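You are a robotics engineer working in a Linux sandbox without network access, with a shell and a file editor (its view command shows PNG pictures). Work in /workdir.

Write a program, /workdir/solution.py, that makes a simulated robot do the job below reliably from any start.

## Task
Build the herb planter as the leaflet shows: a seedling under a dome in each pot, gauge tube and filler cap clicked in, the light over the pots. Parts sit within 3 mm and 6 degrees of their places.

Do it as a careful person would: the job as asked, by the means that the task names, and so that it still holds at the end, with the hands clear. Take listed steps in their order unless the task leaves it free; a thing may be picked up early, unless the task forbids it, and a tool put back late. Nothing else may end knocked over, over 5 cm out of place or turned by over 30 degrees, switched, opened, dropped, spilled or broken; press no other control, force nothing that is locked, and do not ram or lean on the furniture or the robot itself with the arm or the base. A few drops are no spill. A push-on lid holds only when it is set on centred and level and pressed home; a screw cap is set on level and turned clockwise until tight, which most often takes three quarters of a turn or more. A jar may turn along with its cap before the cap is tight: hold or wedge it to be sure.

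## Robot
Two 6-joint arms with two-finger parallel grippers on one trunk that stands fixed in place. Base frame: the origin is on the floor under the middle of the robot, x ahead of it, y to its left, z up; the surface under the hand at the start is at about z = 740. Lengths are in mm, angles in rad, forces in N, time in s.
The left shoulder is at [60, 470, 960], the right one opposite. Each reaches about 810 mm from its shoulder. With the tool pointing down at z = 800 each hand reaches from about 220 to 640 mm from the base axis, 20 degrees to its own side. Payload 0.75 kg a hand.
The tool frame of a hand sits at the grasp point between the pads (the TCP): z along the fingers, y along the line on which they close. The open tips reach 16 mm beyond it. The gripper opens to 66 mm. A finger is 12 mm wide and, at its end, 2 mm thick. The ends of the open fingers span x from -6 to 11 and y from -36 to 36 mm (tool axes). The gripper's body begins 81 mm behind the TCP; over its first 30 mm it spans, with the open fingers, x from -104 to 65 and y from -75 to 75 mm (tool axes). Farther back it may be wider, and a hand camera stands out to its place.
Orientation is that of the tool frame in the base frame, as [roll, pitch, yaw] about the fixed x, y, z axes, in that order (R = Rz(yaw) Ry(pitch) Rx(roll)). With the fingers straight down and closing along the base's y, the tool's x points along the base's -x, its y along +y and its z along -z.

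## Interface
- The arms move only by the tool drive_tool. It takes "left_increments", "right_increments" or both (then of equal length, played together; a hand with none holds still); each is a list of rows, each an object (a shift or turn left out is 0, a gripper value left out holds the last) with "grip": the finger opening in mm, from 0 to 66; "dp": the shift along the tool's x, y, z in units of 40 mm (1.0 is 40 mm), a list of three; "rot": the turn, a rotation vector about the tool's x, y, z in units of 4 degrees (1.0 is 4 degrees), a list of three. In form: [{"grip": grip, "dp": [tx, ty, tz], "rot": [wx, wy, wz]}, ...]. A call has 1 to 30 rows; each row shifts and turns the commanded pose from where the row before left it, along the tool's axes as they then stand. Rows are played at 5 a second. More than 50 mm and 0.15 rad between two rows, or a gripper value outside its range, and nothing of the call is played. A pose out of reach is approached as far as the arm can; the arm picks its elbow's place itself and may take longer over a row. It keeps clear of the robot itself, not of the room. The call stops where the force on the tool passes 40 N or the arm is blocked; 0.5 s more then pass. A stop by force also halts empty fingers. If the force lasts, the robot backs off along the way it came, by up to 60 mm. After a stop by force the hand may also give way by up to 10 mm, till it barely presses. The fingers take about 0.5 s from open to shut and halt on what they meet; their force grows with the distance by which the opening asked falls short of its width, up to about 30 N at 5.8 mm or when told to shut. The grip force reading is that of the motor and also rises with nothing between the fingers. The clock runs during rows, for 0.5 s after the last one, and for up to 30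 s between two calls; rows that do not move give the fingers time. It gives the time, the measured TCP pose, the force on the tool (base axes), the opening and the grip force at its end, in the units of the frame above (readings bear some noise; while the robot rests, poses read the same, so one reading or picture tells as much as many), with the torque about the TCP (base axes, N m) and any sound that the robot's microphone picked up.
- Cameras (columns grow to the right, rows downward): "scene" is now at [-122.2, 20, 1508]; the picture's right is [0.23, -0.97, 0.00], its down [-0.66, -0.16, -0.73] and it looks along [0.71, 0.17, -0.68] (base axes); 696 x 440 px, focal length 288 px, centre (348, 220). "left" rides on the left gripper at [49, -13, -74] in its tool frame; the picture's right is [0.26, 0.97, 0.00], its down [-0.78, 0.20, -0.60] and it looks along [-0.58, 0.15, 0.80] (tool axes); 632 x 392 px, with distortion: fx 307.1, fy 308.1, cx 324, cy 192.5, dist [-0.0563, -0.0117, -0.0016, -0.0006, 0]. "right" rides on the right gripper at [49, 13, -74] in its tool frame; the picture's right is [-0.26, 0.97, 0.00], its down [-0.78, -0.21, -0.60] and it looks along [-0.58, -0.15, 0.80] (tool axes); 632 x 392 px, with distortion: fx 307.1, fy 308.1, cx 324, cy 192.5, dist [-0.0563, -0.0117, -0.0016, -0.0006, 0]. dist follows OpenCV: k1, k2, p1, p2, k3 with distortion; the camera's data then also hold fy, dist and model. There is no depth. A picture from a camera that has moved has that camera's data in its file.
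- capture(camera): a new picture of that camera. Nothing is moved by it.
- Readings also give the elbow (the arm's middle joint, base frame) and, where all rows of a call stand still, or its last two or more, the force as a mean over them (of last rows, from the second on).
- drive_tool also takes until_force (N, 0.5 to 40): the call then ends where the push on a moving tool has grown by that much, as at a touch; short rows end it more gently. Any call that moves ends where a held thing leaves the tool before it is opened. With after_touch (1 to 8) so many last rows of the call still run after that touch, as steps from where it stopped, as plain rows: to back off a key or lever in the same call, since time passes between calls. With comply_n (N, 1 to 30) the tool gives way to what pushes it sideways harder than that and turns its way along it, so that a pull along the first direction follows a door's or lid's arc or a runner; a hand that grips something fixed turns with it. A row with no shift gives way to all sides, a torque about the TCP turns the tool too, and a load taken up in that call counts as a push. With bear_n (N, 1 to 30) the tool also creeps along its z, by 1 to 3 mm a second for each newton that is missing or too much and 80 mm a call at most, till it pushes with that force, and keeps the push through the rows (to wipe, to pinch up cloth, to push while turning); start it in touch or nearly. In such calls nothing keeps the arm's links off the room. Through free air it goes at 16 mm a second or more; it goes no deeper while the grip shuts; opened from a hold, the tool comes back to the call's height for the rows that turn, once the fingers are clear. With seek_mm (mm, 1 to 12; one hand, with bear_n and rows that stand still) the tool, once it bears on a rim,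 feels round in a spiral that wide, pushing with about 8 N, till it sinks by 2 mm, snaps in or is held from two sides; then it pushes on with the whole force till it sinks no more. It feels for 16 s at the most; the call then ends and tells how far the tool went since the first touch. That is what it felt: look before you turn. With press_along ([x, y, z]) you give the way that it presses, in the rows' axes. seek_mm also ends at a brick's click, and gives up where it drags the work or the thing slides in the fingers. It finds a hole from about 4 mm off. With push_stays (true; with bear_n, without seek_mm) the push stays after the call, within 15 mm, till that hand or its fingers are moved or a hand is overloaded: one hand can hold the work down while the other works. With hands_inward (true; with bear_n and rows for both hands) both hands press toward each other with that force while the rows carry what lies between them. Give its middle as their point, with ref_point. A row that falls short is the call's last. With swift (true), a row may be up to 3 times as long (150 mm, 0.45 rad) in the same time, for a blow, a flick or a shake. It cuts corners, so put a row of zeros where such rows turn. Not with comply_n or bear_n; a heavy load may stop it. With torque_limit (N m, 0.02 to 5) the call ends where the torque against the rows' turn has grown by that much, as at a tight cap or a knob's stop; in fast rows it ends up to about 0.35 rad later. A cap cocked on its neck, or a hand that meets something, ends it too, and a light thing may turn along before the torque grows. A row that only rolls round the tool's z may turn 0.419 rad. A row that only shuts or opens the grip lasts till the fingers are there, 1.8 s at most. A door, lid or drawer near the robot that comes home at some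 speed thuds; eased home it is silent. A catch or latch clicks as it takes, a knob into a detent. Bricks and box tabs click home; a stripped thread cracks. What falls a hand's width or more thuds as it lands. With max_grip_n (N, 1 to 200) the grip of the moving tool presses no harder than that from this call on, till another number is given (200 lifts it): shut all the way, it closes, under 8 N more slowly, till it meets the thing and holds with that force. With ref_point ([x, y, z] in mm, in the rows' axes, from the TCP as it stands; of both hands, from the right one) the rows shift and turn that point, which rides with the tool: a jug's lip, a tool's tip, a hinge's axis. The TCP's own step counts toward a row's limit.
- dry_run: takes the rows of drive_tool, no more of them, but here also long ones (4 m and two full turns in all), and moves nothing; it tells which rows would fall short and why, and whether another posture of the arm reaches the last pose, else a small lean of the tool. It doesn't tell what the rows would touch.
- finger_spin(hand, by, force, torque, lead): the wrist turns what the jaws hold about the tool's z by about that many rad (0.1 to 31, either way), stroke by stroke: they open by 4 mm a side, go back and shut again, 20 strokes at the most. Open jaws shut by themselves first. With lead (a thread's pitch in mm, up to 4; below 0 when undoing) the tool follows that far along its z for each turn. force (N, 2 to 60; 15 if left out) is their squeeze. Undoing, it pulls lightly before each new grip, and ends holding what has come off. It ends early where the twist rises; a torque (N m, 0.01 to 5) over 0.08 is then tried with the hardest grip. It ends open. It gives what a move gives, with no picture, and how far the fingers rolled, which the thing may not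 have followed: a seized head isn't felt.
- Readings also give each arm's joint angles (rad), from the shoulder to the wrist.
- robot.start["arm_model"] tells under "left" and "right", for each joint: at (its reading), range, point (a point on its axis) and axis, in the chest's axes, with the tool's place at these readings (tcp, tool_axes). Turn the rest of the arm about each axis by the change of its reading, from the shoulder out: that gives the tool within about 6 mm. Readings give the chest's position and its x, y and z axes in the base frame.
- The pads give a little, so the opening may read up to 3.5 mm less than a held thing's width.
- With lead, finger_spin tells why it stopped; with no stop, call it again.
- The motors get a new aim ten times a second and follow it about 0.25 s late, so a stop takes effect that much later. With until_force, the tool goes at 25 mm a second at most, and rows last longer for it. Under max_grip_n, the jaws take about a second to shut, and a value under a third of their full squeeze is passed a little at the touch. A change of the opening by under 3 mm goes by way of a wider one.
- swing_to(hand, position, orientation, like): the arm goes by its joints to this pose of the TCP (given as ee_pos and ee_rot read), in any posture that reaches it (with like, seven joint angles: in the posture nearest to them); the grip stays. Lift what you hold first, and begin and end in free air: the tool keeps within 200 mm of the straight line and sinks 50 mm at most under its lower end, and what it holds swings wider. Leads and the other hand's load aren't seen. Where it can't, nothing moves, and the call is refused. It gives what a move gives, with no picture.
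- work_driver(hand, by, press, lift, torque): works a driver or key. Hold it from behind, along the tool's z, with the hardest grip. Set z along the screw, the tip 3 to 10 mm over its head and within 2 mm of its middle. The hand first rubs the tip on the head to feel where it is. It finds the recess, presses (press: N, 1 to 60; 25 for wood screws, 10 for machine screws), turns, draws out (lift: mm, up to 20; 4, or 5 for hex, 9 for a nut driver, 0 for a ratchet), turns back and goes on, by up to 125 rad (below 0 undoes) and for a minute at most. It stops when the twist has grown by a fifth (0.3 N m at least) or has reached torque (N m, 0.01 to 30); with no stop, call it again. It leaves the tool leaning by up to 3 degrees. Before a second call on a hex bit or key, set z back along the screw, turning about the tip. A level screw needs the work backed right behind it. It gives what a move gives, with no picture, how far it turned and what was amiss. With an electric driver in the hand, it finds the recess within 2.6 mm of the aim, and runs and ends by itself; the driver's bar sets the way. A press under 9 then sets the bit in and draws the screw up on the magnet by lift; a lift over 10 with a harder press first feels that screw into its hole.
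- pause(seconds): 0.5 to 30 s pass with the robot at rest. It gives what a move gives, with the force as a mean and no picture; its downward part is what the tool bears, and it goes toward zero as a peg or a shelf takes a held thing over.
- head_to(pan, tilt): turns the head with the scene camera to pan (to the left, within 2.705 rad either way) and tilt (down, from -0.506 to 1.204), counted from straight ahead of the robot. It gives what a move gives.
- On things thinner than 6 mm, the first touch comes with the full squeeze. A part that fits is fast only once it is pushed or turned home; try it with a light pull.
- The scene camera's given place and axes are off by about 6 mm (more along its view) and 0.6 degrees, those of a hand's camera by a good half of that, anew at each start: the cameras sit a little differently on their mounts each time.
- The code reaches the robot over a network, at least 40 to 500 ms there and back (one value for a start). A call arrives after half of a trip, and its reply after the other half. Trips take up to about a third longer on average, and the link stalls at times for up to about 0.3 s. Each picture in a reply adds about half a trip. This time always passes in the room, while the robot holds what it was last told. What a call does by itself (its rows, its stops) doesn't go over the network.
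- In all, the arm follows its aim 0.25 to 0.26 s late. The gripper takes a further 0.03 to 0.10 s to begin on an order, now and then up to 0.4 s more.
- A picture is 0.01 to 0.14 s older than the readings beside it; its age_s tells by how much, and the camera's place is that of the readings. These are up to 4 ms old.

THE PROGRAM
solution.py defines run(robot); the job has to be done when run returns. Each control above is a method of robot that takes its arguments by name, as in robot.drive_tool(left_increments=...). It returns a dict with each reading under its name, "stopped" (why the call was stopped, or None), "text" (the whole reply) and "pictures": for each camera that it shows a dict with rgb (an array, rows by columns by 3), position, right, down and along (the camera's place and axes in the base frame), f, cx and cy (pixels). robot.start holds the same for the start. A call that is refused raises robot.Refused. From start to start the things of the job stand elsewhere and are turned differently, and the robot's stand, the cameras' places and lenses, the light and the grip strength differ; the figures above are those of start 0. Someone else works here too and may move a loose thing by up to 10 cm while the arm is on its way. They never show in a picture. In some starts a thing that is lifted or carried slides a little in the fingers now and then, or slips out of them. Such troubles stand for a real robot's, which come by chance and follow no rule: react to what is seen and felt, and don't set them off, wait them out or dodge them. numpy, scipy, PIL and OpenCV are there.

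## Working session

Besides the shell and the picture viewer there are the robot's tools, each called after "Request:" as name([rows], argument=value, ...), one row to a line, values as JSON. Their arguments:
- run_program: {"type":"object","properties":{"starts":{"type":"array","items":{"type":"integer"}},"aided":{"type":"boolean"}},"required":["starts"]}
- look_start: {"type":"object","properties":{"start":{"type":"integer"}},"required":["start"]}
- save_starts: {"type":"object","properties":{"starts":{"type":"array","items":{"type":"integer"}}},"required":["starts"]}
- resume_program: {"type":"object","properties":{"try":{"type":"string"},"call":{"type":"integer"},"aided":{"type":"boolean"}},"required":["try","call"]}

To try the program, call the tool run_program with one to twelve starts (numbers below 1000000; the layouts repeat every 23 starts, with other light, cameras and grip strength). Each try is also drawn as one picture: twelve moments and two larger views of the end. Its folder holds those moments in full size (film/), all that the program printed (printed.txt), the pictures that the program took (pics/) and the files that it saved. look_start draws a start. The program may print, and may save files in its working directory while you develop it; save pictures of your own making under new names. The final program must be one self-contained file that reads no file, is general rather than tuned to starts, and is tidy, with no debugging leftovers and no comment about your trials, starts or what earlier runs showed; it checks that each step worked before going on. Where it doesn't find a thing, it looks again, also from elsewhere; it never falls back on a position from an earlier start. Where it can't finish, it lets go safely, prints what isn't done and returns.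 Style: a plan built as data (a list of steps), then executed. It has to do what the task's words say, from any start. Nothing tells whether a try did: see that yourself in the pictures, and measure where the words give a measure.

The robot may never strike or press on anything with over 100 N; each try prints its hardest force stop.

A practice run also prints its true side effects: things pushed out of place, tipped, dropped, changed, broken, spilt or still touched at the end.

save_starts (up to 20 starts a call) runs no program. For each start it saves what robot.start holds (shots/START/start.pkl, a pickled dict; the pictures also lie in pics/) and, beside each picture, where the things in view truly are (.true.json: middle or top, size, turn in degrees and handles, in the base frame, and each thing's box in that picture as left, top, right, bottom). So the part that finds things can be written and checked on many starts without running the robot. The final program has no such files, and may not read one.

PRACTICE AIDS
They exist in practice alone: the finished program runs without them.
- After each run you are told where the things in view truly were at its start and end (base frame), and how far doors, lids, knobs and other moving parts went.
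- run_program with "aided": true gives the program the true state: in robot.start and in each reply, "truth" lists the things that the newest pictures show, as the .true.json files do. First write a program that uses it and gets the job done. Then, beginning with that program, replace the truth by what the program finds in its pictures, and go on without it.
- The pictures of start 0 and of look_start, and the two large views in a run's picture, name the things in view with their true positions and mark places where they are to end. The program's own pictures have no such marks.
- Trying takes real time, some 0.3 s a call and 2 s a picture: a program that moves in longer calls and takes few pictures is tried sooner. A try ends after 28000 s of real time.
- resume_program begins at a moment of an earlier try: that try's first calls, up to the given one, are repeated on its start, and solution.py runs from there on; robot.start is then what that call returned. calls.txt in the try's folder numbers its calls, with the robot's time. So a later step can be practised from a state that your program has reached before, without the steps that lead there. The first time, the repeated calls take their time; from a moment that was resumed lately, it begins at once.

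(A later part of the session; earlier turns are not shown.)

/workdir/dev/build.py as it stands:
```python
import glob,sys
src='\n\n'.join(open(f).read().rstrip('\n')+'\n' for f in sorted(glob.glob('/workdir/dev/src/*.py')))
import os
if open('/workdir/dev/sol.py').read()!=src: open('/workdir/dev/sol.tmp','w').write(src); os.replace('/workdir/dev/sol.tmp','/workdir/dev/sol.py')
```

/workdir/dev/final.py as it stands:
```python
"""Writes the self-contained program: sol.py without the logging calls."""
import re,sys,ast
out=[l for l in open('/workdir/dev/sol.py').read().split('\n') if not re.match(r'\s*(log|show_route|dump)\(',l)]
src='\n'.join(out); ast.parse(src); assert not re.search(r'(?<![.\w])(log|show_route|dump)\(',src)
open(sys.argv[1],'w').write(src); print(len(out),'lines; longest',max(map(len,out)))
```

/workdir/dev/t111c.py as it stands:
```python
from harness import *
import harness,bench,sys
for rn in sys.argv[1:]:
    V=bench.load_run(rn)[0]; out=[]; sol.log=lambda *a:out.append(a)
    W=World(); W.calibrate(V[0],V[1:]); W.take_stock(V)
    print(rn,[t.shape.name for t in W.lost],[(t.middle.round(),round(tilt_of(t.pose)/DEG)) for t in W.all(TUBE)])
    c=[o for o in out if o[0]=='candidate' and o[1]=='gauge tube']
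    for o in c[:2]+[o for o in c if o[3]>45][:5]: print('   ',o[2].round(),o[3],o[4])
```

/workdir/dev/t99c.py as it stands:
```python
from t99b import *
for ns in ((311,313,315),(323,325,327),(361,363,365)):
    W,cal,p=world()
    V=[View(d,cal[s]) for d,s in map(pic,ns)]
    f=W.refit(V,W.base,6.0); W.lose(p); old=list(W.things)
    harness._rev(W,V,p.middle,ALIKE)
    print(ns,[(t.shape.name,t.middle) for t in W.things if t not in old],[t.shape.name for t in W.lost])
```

```bash
cd /workdir/dev; cat src/40_vision.py
```

```text
# ---------------------------------------------------------------- pictures

# One finger's hull: x, distance from the gripping plane, z in the tool's axes; and its three plain edges.
FINGER = np.array([(-0.32, -0.73, 12.74), (9.92, -0.58, 13.0), (9.15, 1.25, 13.0), (-22.9, 5.4, -51), (23.0, 28.6, -53.5),
                   (26, 6, -51), (-23, 28, -53), (21, 30, -76), (-21, 30, -76), (21, 7, -76), (-21, 7, -76)])
FINGER_EDGES = ((0, 3, 0.05, 0.7, 16), (0, 1, 0.2, 0.8, 5), (2, 4, 0.05, 0.6, 16))


def finger_corners(gap):
    return [(FINGER + (0, gap / 2, 0)) * (1, sign, 1) for sign in (1, -1)]


class Fingers:
    """The open fingers as a shape in the tool's axes."""

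    clear, marks, middle, radius = False, (), np.zeros(3), 60.0

    def __init__(self, gap):
        lines = [(corners[a], corners[b] - corners[a], np.linspace(*shares)[:, None])
                 for corners in finger_corners(gap) for a, b, *shares in FINGER_EDGES]
        self.points = np.vstack([start + shares * way for start, way, shares in lines])
        self.spans = np.vstack([(shares[1] - shares[0] + 0 * shares) * way for _, way, shares in lines])

    def edges(self, _eye):
        return self.points, self.spans


class Thing:
    def __init__(self, shape, pose):
        self.shape, self.pose = shape, pose

    @property
    def middle(self):
        return carry(self.pose, self.shape.middle)

    def distance(self, points):
        return self.shape.distance(carry(invert(self.pose), points))

    def hides(self, points, eye):
        back = invert(self.pose)
        return self.shape.blocks(carry(back, points), carry(back, eye), 0.6)


def ramp(values, low, high):
    return np.clip((values - low) / (high - low), 0, 1)


def balanced(rgb):
    """A picture's log colours, freed of exposure and colour cast by the blue of the table."""
    logs = np.log(cv2.GaussianBlur(rgb.astype(np.float32), (0, 0), 0.8) + 8)
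    where = lattice([1], np.linspace(-0.6, 0.6, rgb.shape[0]), np.linspace(-1, 1, rgb.shape[1])).astype(np.float32)
    some, colours = where[::13], logs.reshape(-1, 3)[::13]
    cast = np.array([[0.2] * 3, [0.0] * 3, [0.0] * 3])
    for _ in range(4):
        red, green, blue = (colours - some @ cast).T
        table = (blue - red > 0.28) & (np.abs(green - (red + blue) / 2) < 0.12) & (green > 4.0)
        if table.sum() > 400:
            spots, excess = some[table], colours[table] - (4.35, 4.61, 4.83)
            light = excess.mean(1, keepdims=True)
            cast = np.linalg.solve(spots.T @ spots + np.diag([0, 50, 50]), spots.T @ (excess - light))
            cast[0] += np.median(light)
    return logs - (where @ cast.astype(np.float32)).reshape(logs.shape)


def colours_of(rgb):
    """How well each pixel matches each named colour, from 0 to 255."""
    red, green, blue = balanced(rgb).transpose(2, 0, 1)
    light, tint, cool = (red + green + blue) / 3, green - (red + blue) / 2, blue - red
    plain = ramp(np.abs(cool), 0.4, 0.25) * ramp(tint, 0.16, 0.1)
    matches = {
        "green": ramp(tint, 0.14, 0.24) * ramp(green - red, 0, 0.06) * ramp(light, 2.8, 3.2),
        "blue": ramp(cool, 0.2, 0.35) * ramp(light, 3.0, 3.4) * ramp(tint, 0.2, 0.12),
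        "white": plain * ramp(light, 4.9, 5.2),
        "pale": plain * ramp(light, 4.0, 4.4),
        "dark": ramp(light, 3.9, 3.4) * ramp(tint, 0.25, 0.15),
        "orange": ramp(-cool, 0.45, 0.7) * ramp(tint, 0.04, 0.12) * ramp(light, 4.1, 4.5),
        "red": ramp(red - green, 0.3, 0.55) * ramp(red, 3.9, 4.3),
    }
    return {name: (255 * match).astype(np.uint8) for name, match in matches.items()}


class View:
    """One picture, with the camera's pose as the calibration corrects it."""

    def __init__(self, picture, calibration=None, gap=66.0):
        left, _, right = np.linalg.svd(np.array([picture["right"], picture["down"], picture["along"]], float).T)
        self.given = frame(picture["position"], left @ right)
        self.focal = np.array([picture["f"], picture.get("fy", picture["f"])])
        self.centre = np.array([picture["cx"], picture["cy"]])
        self.lens = np.array(picture.get("dist", np.zeros(5)), float)
        self.rgb = np.asarray(picture["rgb"], np.uint8)
        self.calibration, self.gap = calibration, gap
        self.reading = calibration and self.given @ invert(calibration.given_mount)
        self.slack = np.zeros(6)
        self.spread = np.repeat((0.07 * DEG, 0.4) if calibration else (0.8 * DEG, 8.0), 3)
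        self.layers = {}
        self.update()

    def update(self):
        if self.calibration:
            self.tool = self.calibration.true_pose(self.reading)
            self.pose = self.tool @ self.calibration.mount @ motion(self.slack)
        else:
            self.pose = self.given @ motion(self.slack)
        self.eye = self.pose[:3, 3]

    def pixels(self, local):
        """Where points given in the camera's axes show; far outside if they are not in front."""
        depth = np.maximum(local[..., 2], 1e-3)
        x, y = local[..., 0] / depth, local[..., 1] / depth
        k1, k2, p1, p2, _ = self.lens.tolist()
        x, y = np.clip(x, -50, 50), np.clip(y, -50, 50)
        r2 = np.minimum(x * x + y * y, 2.2)
        gain = 1 + r2 * (k1 + r2 * k2) + 2 * (p1 * y + p2 * x) * (r2 < 2.2)
        return np.stack([(x * gain + p2 * r2) * float(self.focal[0]) + float(self.centre[0]),
                         (y * gain + p1 * r2) * float(self.focal[1]) + float(self.centre[1])], -1)

    def project(self, points):
        return self.pixels((points - self.eye) @ self.pose[:3, :3])

    def layer(self, name):
        """The open area, the smoothed picture, a colour's match or, for a blur, the edges' directions."""
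        if name not in self.layers:
            if name == "open":
                self.layers[name] = self.open_area()
            elif name == "smooth":
                self.layers[name] = cv2.GaussianBlur(self.rgb.astype(np.uint16) * 64, (0, 0), 0.6)
            elif isinstance(name, str):
                self.layers.update(colours_of(self.rgb))
            else:
                self.layers[name] = self.edge_field(name)
        return self.layers[name]

    def edge_field(self, blur):
        smooth = cv2.GaussianBlur(self.rgb.astype(np.float32), (0, 0), 0.8)
        gx, gy = (cv2.Sobel(smooth, cv2.CV_32F, *order, scale=0.125) for order in ((1, 0), (0, 1)))
        xx, yy, xy = (gx * gx).sum(2), (gy * gy).sum(2), (gx * gy).sum(2)
        field = np.dstack([xx - yy, 2 * xy]) / (xx + yy + 16)[..., None] * self.layer("open")[..., None]
        return np.rint(127 * cv2.GaussianBlur(field, (0, 0), blur)).astype(np.int8)

    def open_area(self):
        """1 where the picture shows the room, 0 on the fingers and at the border."""
        area = np.zeros(self.rgb.shape[:2], np.uint8)
        area[3:-3, 3:-3] = 1
        if self.calibration:
            to_camera = invert(self.calibration.mount)
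            for corners in finger_corners(self.gap):
                between = np.linspace(0, 1, 9)[:, None, None, None]
                local = carry(to_camera, (corners[:, None] * between + corners * (1 - between)).reshape(-1, 3))
                hull = cv2.convexHull(np.rint(self.pixels(local[local[:, 2] > 8])).astype(np.int32))
                cv2.fillConvexPoly(area, hull, 0)
                cv2.polylines(area, [hull], True, 0, 7)
        return area

    def unexplained(self, things, floors=()):
        """The open area without what the known things cover, and without the edges of the floors."""
        area = self.layer("open").copy()
        for floor in floors:
            points, spans = floor.shape.edges(carry(invert(floor.pose), self.eye))
            ends = carry(invert(self.pose) @ floor.pose, np.stack([points - spans / 2, points + spans / 2], 1))
            cv2.polylines(area, list(np.rint(self.pixels(ends[(ends[..., 2] > 60).all(1)])).astype(np.int32)), False, 0, 4)
        for thing in things:
            local = carry(invert(self.pose) @ thing.pose, thing.shape.skin)
            if self.faces(thing) and (local[:, 2] > 20).any():
                hull = cv2.convexHull(np.rint(self.pixels(local[local[:, 2] > 20])).astype(np.int32))
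                cv2.fillConvexPoly(area, hull, 0)
                cv2.polylines(area, [hull], True, 0, 3)
        return area

    def look_up(self, name, pixels):
        layer = self.layer(name) if isinstance(name, (str, float)) else name
        columns = np.clip(pixels[..., 0] + 0.5, 0, layer.shape[1] - 1).astype(np.intp)
        rows = np.clip(pixels[..., 1] + 0.5, 0, layer.shape[0] - 1).astype(np.intp)
        return layer[rows, columns]

    def shows(self, points, others=()):
        """Which points lie in the open part of the picture and behind none of the other things."""
        shown = self.look_up("open", self.project(points)) > 0
        for other in others:
            if other.shape.clear or not shown.any():
                continue
            ways, middle = points - self.eye, other.middle - self.eye
            along = np.clip(ways @ middle / (ways * ways).sum(1), 0, 1)
            near = np.flatnonzero(shown & (np.linalg.norm(along[:, None] * ways - middle, axis=1) < other.shape.radius))
            if len(near):
                shown[near] = ~other.hides(points[near], self.eye)
        return shown

    def weight(self, point):
        """How much this picture counts for what stands at a point."""
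        return min(1.0, 400 / length(point - self.eye)) ** 2 if self.calibration else 0.3

    def faces(self, thing):
        """Whether any of the thing may be in the picture."""
        local = carry(invert(self.pose), thing.middle)
        return bool((np.abs(local[:2]) - local[2] * np.array([1.2, 0.75]) < 1.6 * thing.shape.radius).all())

    def find_edges(self, pixels, normals, reach):
        """For each pixel, the way along its normal to the likeliest edge, and whether there is one."""
        ways = np.arange(-reach - 1.5, reach + 1.6, 0.5)
        spots = (pixels[:, None] + ways[:, None] * normals[:, None]).astype(np.float32)
        aside = (normals[:, None, ::-1] * (1, -1)).astype(np.float32)
        smooth = self.layer("smooth")
        profile = sum(cv2.remap(smooth, spots + k * aside, None, cv2.INTER_LINEAR) for k in (-1, 0, 1)) / np.float32(192)
        slope = np.linalg.norm(profile[:, 4:] - profile[:, :-4] + 2 * (profile[:, 3:-1] - profile[:, 1:-3]), axis=2) / 4
        before, peak, after, ways = slope[:, :-2], slope[:, 1:-1], slope[:, 2:], ways[3:-3]
        merit = peak / (peak + 8) * np.exp(-(ways / reach) ** 2) * ((peak >= before) & (peak > after) & (peak > 2.5))
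        pick = np.arange(len(pixels)), merit.argmax(1)
        bend = np.minimum(before[pick] - 2 * peak[pick] + after[pick], -1e-6)
        found = ways[pick[1]] + 0.25 * np.clip((before[pick] - after[pick]) / bend, -1, 1)
        return found, (merit[pick] > 0) * np.minimum(peak[pick] / 8, 1)

    def forget(self):
        self.layers.clear()


# ---------------------------------------------------------------- fitting models to pictures

class Outline:
    """The edges of one thing that one view shows, and where the picture has them."""

    def __init__(self, view, thing, scene):
        self.view, self.thing = view, thing
        points, spans = thing.shape.edges(carry(invert(thing.pose), view.eye))
        shown = view.shows(carry(thing.pose, points), [other for other in scene if other is not thing])
        self.points, self.spans = points[shown], spans[shown]

    def near(self, point, reach):
        close = np.linalg.norm(self.points - point, axis=1) < reach
        self.points, self.spans = self.points[close], self.spans[close]
        return self

    def trace(self):
        """Where the edges should show, with their normals and weights."""
        pixels = self.view.project(carry(self.thing.pose, self.points))
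        along = (self.view.project(carry(self.thing.pose, self.points + 0.1 * self.spans)) - pixels) * 10
        stretch = np.linalg.norm(along, axis=1) + 1e-9
        self.normals, self.weights = along[:, ::-1] * (1, -1) / stretch[:, None], np.minimum(stretch / 5, 1)
        return pixels

    def measure(self, reach):
        pixels = self.trace()
        way, self.strength = self.view.find_edges(pixels, self.normals, reach)
        self.found = pixels + way[:, None] * self.normals
        return self

    def doubt(self, point):
        """How unsure these edges would leave the place of a point of the thing, in mm."""
        self.trace()
        slopes = (self.slopes() @ adjoint(frame(point)))[:, 2:] * (0.01, 1, 1, 1)
        matrix = slopes.T @ (self.weights[:, None] * slopes) / (1 + self.weights.sum() / 80)
        return math.sqrt(np.trace(np.linalg.inv(matrix + np.diag([0.02, 0.02, 0.02, 1.0]))[:3, :3]))

    def misses(self):
        return ((self.found - self.view.project(carry(self.thing.pose, self.points))) * self.normals).sum(1)

    def slopes(self):
        """How far each edge moves in the picture with a small step of the thing, in the base frame."""
        points = carry(self.thing.pose, self.points)
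        pixels = self.view.project(points[:, None] + np.r_[np.zeros((1, 3)), 0.1 * np.eye(3)])
        shifts = ((pixels[:, 1:] - pixels[:, :1]) * self.normals[:, None]).sum(2) * 10
        return np.c_[np.cross(points, shifts), shifts]

    def equations(self, scale):
        misses, slopes = self.misses(), self.slopes()
        weights = self.weights * self.strength / (1 + (misses / scale) ** 2) ** 2 / scale**2
        weights /= 1 + self.weights.sum() / 80
        return slopes.T @ (weights[:, None] * slopes), slopes.T @ (weights * misses)

    def support(self):
        """How much edge lies where the model has it, and how much there should be."""
        return np.array([self.weights @ ((self.strength > 0) & (np.abs(self.misses()) < 1.1)), self.weights.sum()])


class Fit:
    """A thing's pose as a step from a first guess, with its spread in the axes of an anchor."""

    def __init__(self, thing, spread, anchor=None):
        self.thing, self.guess, self.spread = thing, thing.pose, np.array(spread, float)
        self.anchor = frame(thing.pose[:3, 3]) if anchor is None else anchor
        self.step, self.agreed, self.seen = np.zeros(6), 0.0, 0.0

    def update(self):
        self.thing.pose = self.anchor @ motion(self.step) @ invert(self.anchor) @ self.guess

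    def slopes(self):
        return adjoint(self.anchor @ frame(self.step[3:]))

    @property
    def rating(self):
        """About 1 where the pictures show the thing as they should, and less where they show little of it."""
        return self.agreed / (self.seen + 3) / self.thing.shape.sharp


def spread_of(shift, height, tilt, yaw):
    return np.array([tilt * DEG, tilt * DEG, yaw * DEG, shift, shift, height])


def adjust(views, fits, scene, reaches=(5, 3, 2), calibrate=False):
    """Moves the things, and with calibrate the cameras too, till the models' edges lie on the pictures'."""
    unknowns = {id(fit): (fit.step, fit.spread) for fit in fits}
    for view in views if calibrate else ():
        unknowns[id(view)] = (view.slack, view.spread)
        if view.calibration:
            unknowns[id(view.calibration)] = (view.calibration.values, Calibration.SPREAD)
    ends = np.cumsum([len(values) for values, _ in unknowns.values()])
    places = {key: np.arange(end - len(unknowns[key][0]), end) for key, end in zip(unknowns, ends)}
    firmness = np.concatenate([spread for _, spread in unknowns.values()]) ** -2.0
    for index, reach in enumerate(reaches):
        if index in (0, len(reaches) - 1):
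            outlines = [(fit, Outline(view, fit.thing, scene)) for view in views for fit in fits if view.faces(fit.thing)]
            outlines = [(fit, outline) for fit, outline in outlines if len(outline.points) > 3]
        for _, outline in outlines:
            outline.measure(reach)
        for _ in range(3):
            matrix, pull = np.diag(firmness), -firmness * np.concatenate([values for values, _ in unknowns.values()])
            cameras = {view: camera_slopes(view) for view in views} if calibrate else {}
            for fit, outline in outlines:
                terms = [(id(fit), fit.slopes())] + cameras.get(outline.view, [])
                place, slopes = np.concatenate([places[key] for key, _ in terms]), np.hstack([s for _, s in terms])
                own_matrix, own_pull = outline.equations(0.4 * reach)
                matrix[np.ix_(place, place)] += slopes.T @ own_matrix @ slopes
                pull[place] += slopes.T @ own_pull
            change = np.linalg.solve(matrix, pull)
            for key, (values, _) in unknowns.items():
                values += change[places[key]]
            for item in fits + list(cameras):
                item.update()
    for fit in fits:
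        fit.agreed, fit.seen = sum((outline.support() for owner, outline in outlines if owner is fit), np.zeros(2))


def camera_slopes(view):
    terms = [(id(view), -adjoint(view.pose))]
    if view.calibration:
        terms.append((id(view.calibration), -view.calibration.slopes(view.reading, view.pose)))
    return terms
```

```bash
cd /workdir/dev; cat src/50_search.py; tail -n 3 /tmp/psim0.txt /tmp/psim1.txt | cut -c1-200
```

```text
# ---------------------------------------------------------------- searching pictures

class Template:
    """A thing's edges and colour marks in one view, to be tried at many poses near its own."""

    def __init__(self, view, thing, area=None, scene=(), most=60):
        self.view, self.shape, self.pose = view, thing.shape, thing.pose
        self.area, self.most = view.layer("open") if area is None else area, most
        self.others = [other for other in scene if other is not thing and not other.shape.clear]
        self.marks = [(colour, carry(thing.pose, marks)) for colour, marks in thing.shape.marks]
        self.weight = view.weight(thing.middle)

    def edges(self):
        """Points spread evenly over the edges in the picture, and twice the angle of each one's normal."""
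        view = self.view
        points, spans = self.shape.edges(carry(invert(self.pose), view.eye))
        points, spans = carry(self.pose, points), spans @ self.pose[:3, :3].T
        along = (view.project(points + 0.1 * spans) - view.project(points)) * 10
        stretch = np.minimum(np.linalg.norm(along, axis=1), 40) + 1e-9
        for other in self.others:
            stretch[other.hides(points, view.eye)] = 1e-9
        picks = np.searchsorted(np.cumsum(stretch), (np.arange(self.most) + 0.5) / self.most * stretch.sum())
        angles = 2 * np.arctan2(along[picks, 0], -along[picks, 1])
        return points[picks], np.c_[np.cos(angles), np.sin(angles)].astype(np.float32)

    def pixels(self, points, moves):
        poses = (invert(self.view.pose) @ moves).astype(np.float32)
        return self.view.pixels(points.astype(np.float32) @ poses[:, :3, :3].transpose(0, 2, 1) + poses[:, None, :3, 3])

    def edge_score(self, moves, blur):
        """For each move, the agreement of the edges in view, and the share that is in view."""
        points, normals = self.edges
        pixels = self.pixels(points, moves)
        shown = self.view.look_up(self.area, pixels)
        agreement = (self.view.look_up(blur, pixels) * normals).sum(2) * (max(1.0, 0.6 * blur) / 127)
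        return self.weight * np.array([(np.maximum(agreement, -0.1) * shown).mean(1), shown.mean(1)])

    def colour_score(self, moves):
        total = np.zeros((2, len(moves)))
        for colour, points in self.marks:
            pixels = self.pixels(points, moves)
            shown = self.view.look_up(self.area, pixels)
            match = self.view.look_up(colour.removeprefix("not "), pixels) / 255
            total += [((1 - match if colour.startswith("not ") else match) * shown).mean(1), shown.mean(1)]
        return self.weight * total / max(len(self.marks), 1)


def share(score):
    return score[0] / (score[1] + 0.06)


def likeness(templates, moves, blur):
    return share(sum(t.edge_score(moves, blur) for t in templates)) + share(sum(t.colour_score(moves) for t in templates))


def climb(score, spread, rounds, count):
    """The best step that sampling finds, drawing ever closer round the best samples."""
    random, spread = np.random.default_rng(0), np.asarray(spread, float)
    middle, scatter = np.zeros(len(spread)), np.eye(len(spread))
    best = middle
    for index in range(rounds):
        draws = middle + random.normal(size=(count, len(spread))) @ np.linalg.cholesky(scatter).T
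        draws[0] = best
        leaders = draws[np.argsort(-score(draws * spread, index / rounds))[:max(6, count // 12)]]
        scatter = 0.3 * scatter + 0.7 * (leaders - middle).T @ (leaders - middle) / len(leaders)
        middle, best = leaders.mean(0), leaders[0]
    return best * spread


def snap(fit, views, spread, areas=None, scene=()):
    """Moves a fit's thing to where it looks most like the pictures, within about the spread."""
    thing, free = fit.thing, np.flatnonzero(spread)
    templates = [Template(view, thing, areas and areas[view], scene) for view in views if view.faces(thing)]
    if not templates:
        return
    anchor = fit.anchor @ motion(fit.step)

    def moves(steps):
        return anchor @ motions(steps @ np.eye(6)[free]) @ invert(anchor)

    def score(steps, progress):
        return likeness(templates, moves(steps), 3.0 if progress < 0.5 else 1.0) - 0.004 * ((steps / spread[free]) ** 2).sum(1)

    best = moves(climb(score, spread[free], 8, 50 * len(free))[None])
    fit.step[:] = step_of(invert(fit.anchor) @ best[0] @ anchor)
    fit.update()


def best_fit(thing, views, scene, spread, anchor=None):
    """Fits a thing from many starts within about the spread, as like edges side by side can trap a single fit."""
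    guess, random, fits = thing.pose, np.random.default_rng(0), []
    stray = spread * (spread > np.repeat((0.4 * DEG, 1.2), 3))

    def merit(fit):
        return fit.rating - 0.01 * ((fit.step / spread) ** 2).sum()

    for index in range(20 if stray.any() else 1):
        thing.pose = guess
        fit = Fit(thing, spread, anchor)
        if index in (1, 2):
            snap(fit, views, 0.5 * index * stray, scene=scene)
        elif index:
            fit.step[:] = max(fits, key=merit).step + random.normal(size=6) * stray * random.uniform(0.1, 0.6)
            fit.update()
        adjust(views, [fit], scene, (6, 4, 3, 2, 2))
        fits.append(fit)
        if index > 7 and max(fits, key=merit).rating > 1:
            break
    fit = max(fits, key=merit)
    fit.update()
    return fit


def scan(shape, stance, views, areas, spots, count):
    """The poses, in one stance and at one of the spots each, where the shape looks most like the pictures."""
    standing = abs(stance[2, 2]) > 0.99
    period = shape.period if stance is shape.stances[0] else 2 * math.pi
    yaws = [0.0] if standing and shape.round else np.arange(-period / 2, period / 2, 1.4 * shape.grain / shape.radius)
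    scores = np.zeros((len(yaws), len(spots)))
    tiles = np.unique(np.floor(spots[:, :2] / (50 * shape.grain)), axis=0, return_inverse=True)[1].ravel()
    for members in (np.flatnonzero(tiles == tile) for tile in range(tiles.max() + 1)):
        middle = spots[members].mean(0)
        moves = motions(np.c_[np.zeros((len(members), 3)), spots[members] - middle])
        worth = {view: view.look_up(areas[view], view.project(spots[members] + 20 * UP)).mean() * view.weight(middle)
                 for view in views}
        seeing = sorted((view for view in views if worth[view]), key=worth.get)[-6:]
        for index, yaw in enumerate(yaws if seeing else ()):
            templates = [Template(view, Thing(shape, upright(*middle, yaw) @ stance), areas[view], most=36) for view in seeing]
            colour = share(sum(template.colour_score(moves) for template in templates))
            likely = colour > 0.5
            if likely.any():
                edges = sum(template.edge_score(moves[likely], 1.0 if shape.grain < 5 else 3.0) for template in templates)
                scores[index, members[likely]] = np.minimum(colour[likely], 0.85) + share(edges)
    best, poses = scores.max(0), []
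    while len(poses) < count and best.max() > 0:
        index = best.argmax()
        poses.append(upright(*spots[index], yaws[scores[:, index].argmax()]) @ stance)
        best[np.linalg.norm(spots - spots[index], axis=1) < 4 * shape.grain] = 0
    return poses


def find_mount(views):
    """Finds where the camera sits on its hand from the fingers' outlines, which all its pictures share."""
    calibration, blend = views[0].calibration, copy.copy(views[0])
    blend.rgb = np.mean([view.rgb for view in views], 0).astype(np.uint8)
    blend.calibration, blend.given, blend.layers = None, calibration.given_mount, {}
    blend.update()
    fingers, spread = Thing(Fingers(blend.gap), np.eye(4)), np.r_[[0.3 * DEG] * 3, 3.0, 3.0, 6.0]
    fit = Fit(fingers, spread, blend.pose)
    template = Template(blend, fingers)

    def score(steps, progress):
        moves = blend.pose @ motions(np.c_[0 * steps, steps]) @ invert(blend.pose)
        return template.edge_score(moves, 7.0 if progress < 0.5 else 3.0)[0]

    fit.step[3:] = climb(score, 1.3 * spread[3:], 8, 400)
    fit.update()
    adjust([blend], [fit], (), (8, 5, 3, 2, 2))
    if fit.agreed > 0.6 * fit.seen:
        calibration.seen_mount = invert(fingers.pose) @ calibration.given_mount
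    for view in views:
        view.forget()
        view.update()


def align(views, things):
    """Finds an arm's errors roughly, so that its pictures agree with the things already known."""
    calibration = views[0].calibration
    templates = {view: [Template(view, thing, scene=things, most=50) for thing in things if view.faces(thing)] for view in views}
    slopes = {view: calibration.slopes(view.reading, view.pose) * Calibration.SPREAD for view in views}
    # The errors turn the hand by degrees, but shift its fingertips by millimetres only.
    shifts = np.vstack([(adjoint(invert(view.tool)) @ slopes[view])[3:] for view in views]) / (5.0 * math.sqrt(len(views)))
    root = np.linalg.cholesky(np.linalg.inv(np.eye(shifts.shape[1]) + shifts.T @ shifts))
    slopes = {view: adjoint(invert(view.pose)) @ slopes[view] @ root for view in views}
    modes = np.linalg.svd(np.vstack([np.repeat((300, 1), 3)[:, None] * own for own in slopes.values()]))[2][:4].T
    spread = np.r_[[1.4] * 4, 13.0, 10.0]

    def score(steps, progress):
        total = -0.02 * ((steps / spread) ** 2).sum(1)
        for view, group in templates.items():
            moves = view.pose @ np.linalg.inv(motions(steps[:, :4] @ (slopes[view] @ modes).T)) @ invert(view.pose)
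            moves[:, :2, 3] += steps[:, 4:]
            for template in group:
                matched, shown = template.colour_score(moves)
                total += matched - 0.6 * shown + template.edge_score(moves, 7.0 if progress < 0.6 else 3.0)[0]
        return total

    best = climb(score, spread, 12, 250)
    calibration.values += Calibration.SPREAD * (root @ modes @ best[:4])
    for view in views:
        view.update()
    return best[4:]
==> /tmp/psim0.txt <==
16 None n 21 cpu 23 trough>:l0/0.0 float>:r0/4.2 tube>:r0/4.1
18 None n 21 cpu 40 seedling>:r0/0.0 pot>:l0/0.1 trough>:l24/2.1
20 None n 19 cpu 17 trough>:l0/0.0

==> /tmp/psim1.txt <==
13 None n 22 cpu 30 pot>:l0/0.0 seedling>:r0/0.0 trough>:l0/0.1 cap>:r16/12.3
15 None n 23 cpu 44 seedling>:l0/0.0 dome>:l0/0.0 trough>:l0/0.1 float>:r0/3.2 tube>:r0/3.1 pot:r50/10.3
17 None n 20 cpu 18 pot>:l0/0.1 trough>:l8/0.7
```

```bash
cd /workdir/dev; sleep 60; tail -n 3 /tmp/psim0.txt /tmp/psim1.txt | cut -c1-200; pgrep -fa psim; timeout 250 python t111c.py 039_start111 2>&1 | tail -8 | cut -c1-200; timeout 200 python t99c.py 2>&1 | tail -8 | cut -c1-200
```

```text
==> /tmp/psim0.txt <==
18 None n 21 cpu 40 seedling>:r0/0.0 pot>:l0/0.1 trough>:l24/2.1
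20 None n 19 cpu 17 trough>:l0/0.0
22 None n 21 cpu 20 pot>:r0/0.0 pot>:r0/0.0 trough>:l16/0.6

==> /tmp/psim1.txt <==
17 None n 20 cpu 18 pot>:l0/0.1 trough>:l8/0.7
19 None n 24 cpu 50 cap>:r0/0.0 dome>:l16/2.2 trough>:l0/0.2 pot>:r0/0.0 trough>:l0/0.2 cap>:r0/9.3 tube:r53/9.3
21 None n 21 cpu 23 pot>:l0/0.0 pot>:l16/0.5 trough>:l0/0.1
039_start111 [] [(array([ 559., -425.,  749.]), 94)]
    [ 331. -127.  773.] 0 1.55 rating 0.43 seen 496
    [ 391. -375.  770.] 0 1.54 rating 0.52 seen 297
    [ 559. -425.  749.] 94 2.28 rating 1.01 seen 353
    [451. 479. 786.] 180 1.65 rating 0.40 seen 396
    [638. 347. 755.] 94 1.55 rating 0.67 seen 243
    [ 331. -125.  773.] 179 1.50 rating 0.41 seen 488
    [850. -61. 750.] 94 1.50 rating 0.35 seen 80
(311, 313, 315) [('pot', array([ 528.6, -197.9,  771.1]))] []
(323, 325, 327) [('pot', array([ 529. , -195.6,  771.6]))] []
(361, 363, 365) [('pot', array([ 526.9, -194.9,  771.6]))] []
```

```bash
cd /workdir/dev; python build.py; python final.py /tmp/f.py; python unused.py; cp /tmp/f.py /workdir/solution.py; cp /tmp/f.py final_040.py; ls /workdir/runs | tail -3; free -m; pgrep -fa python | head; df -h /workdir | tail -1
```

```text
2169 lines; longest 130
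unused arg edges _eye
039_start93
039_start94
039_start95
               total        used        free      shared  buff/cache   available
Mem:            3984         349        3667          13         182        3634
Swap:              0           0           0
/dev/vda        252G   16G   66G  20% /
```

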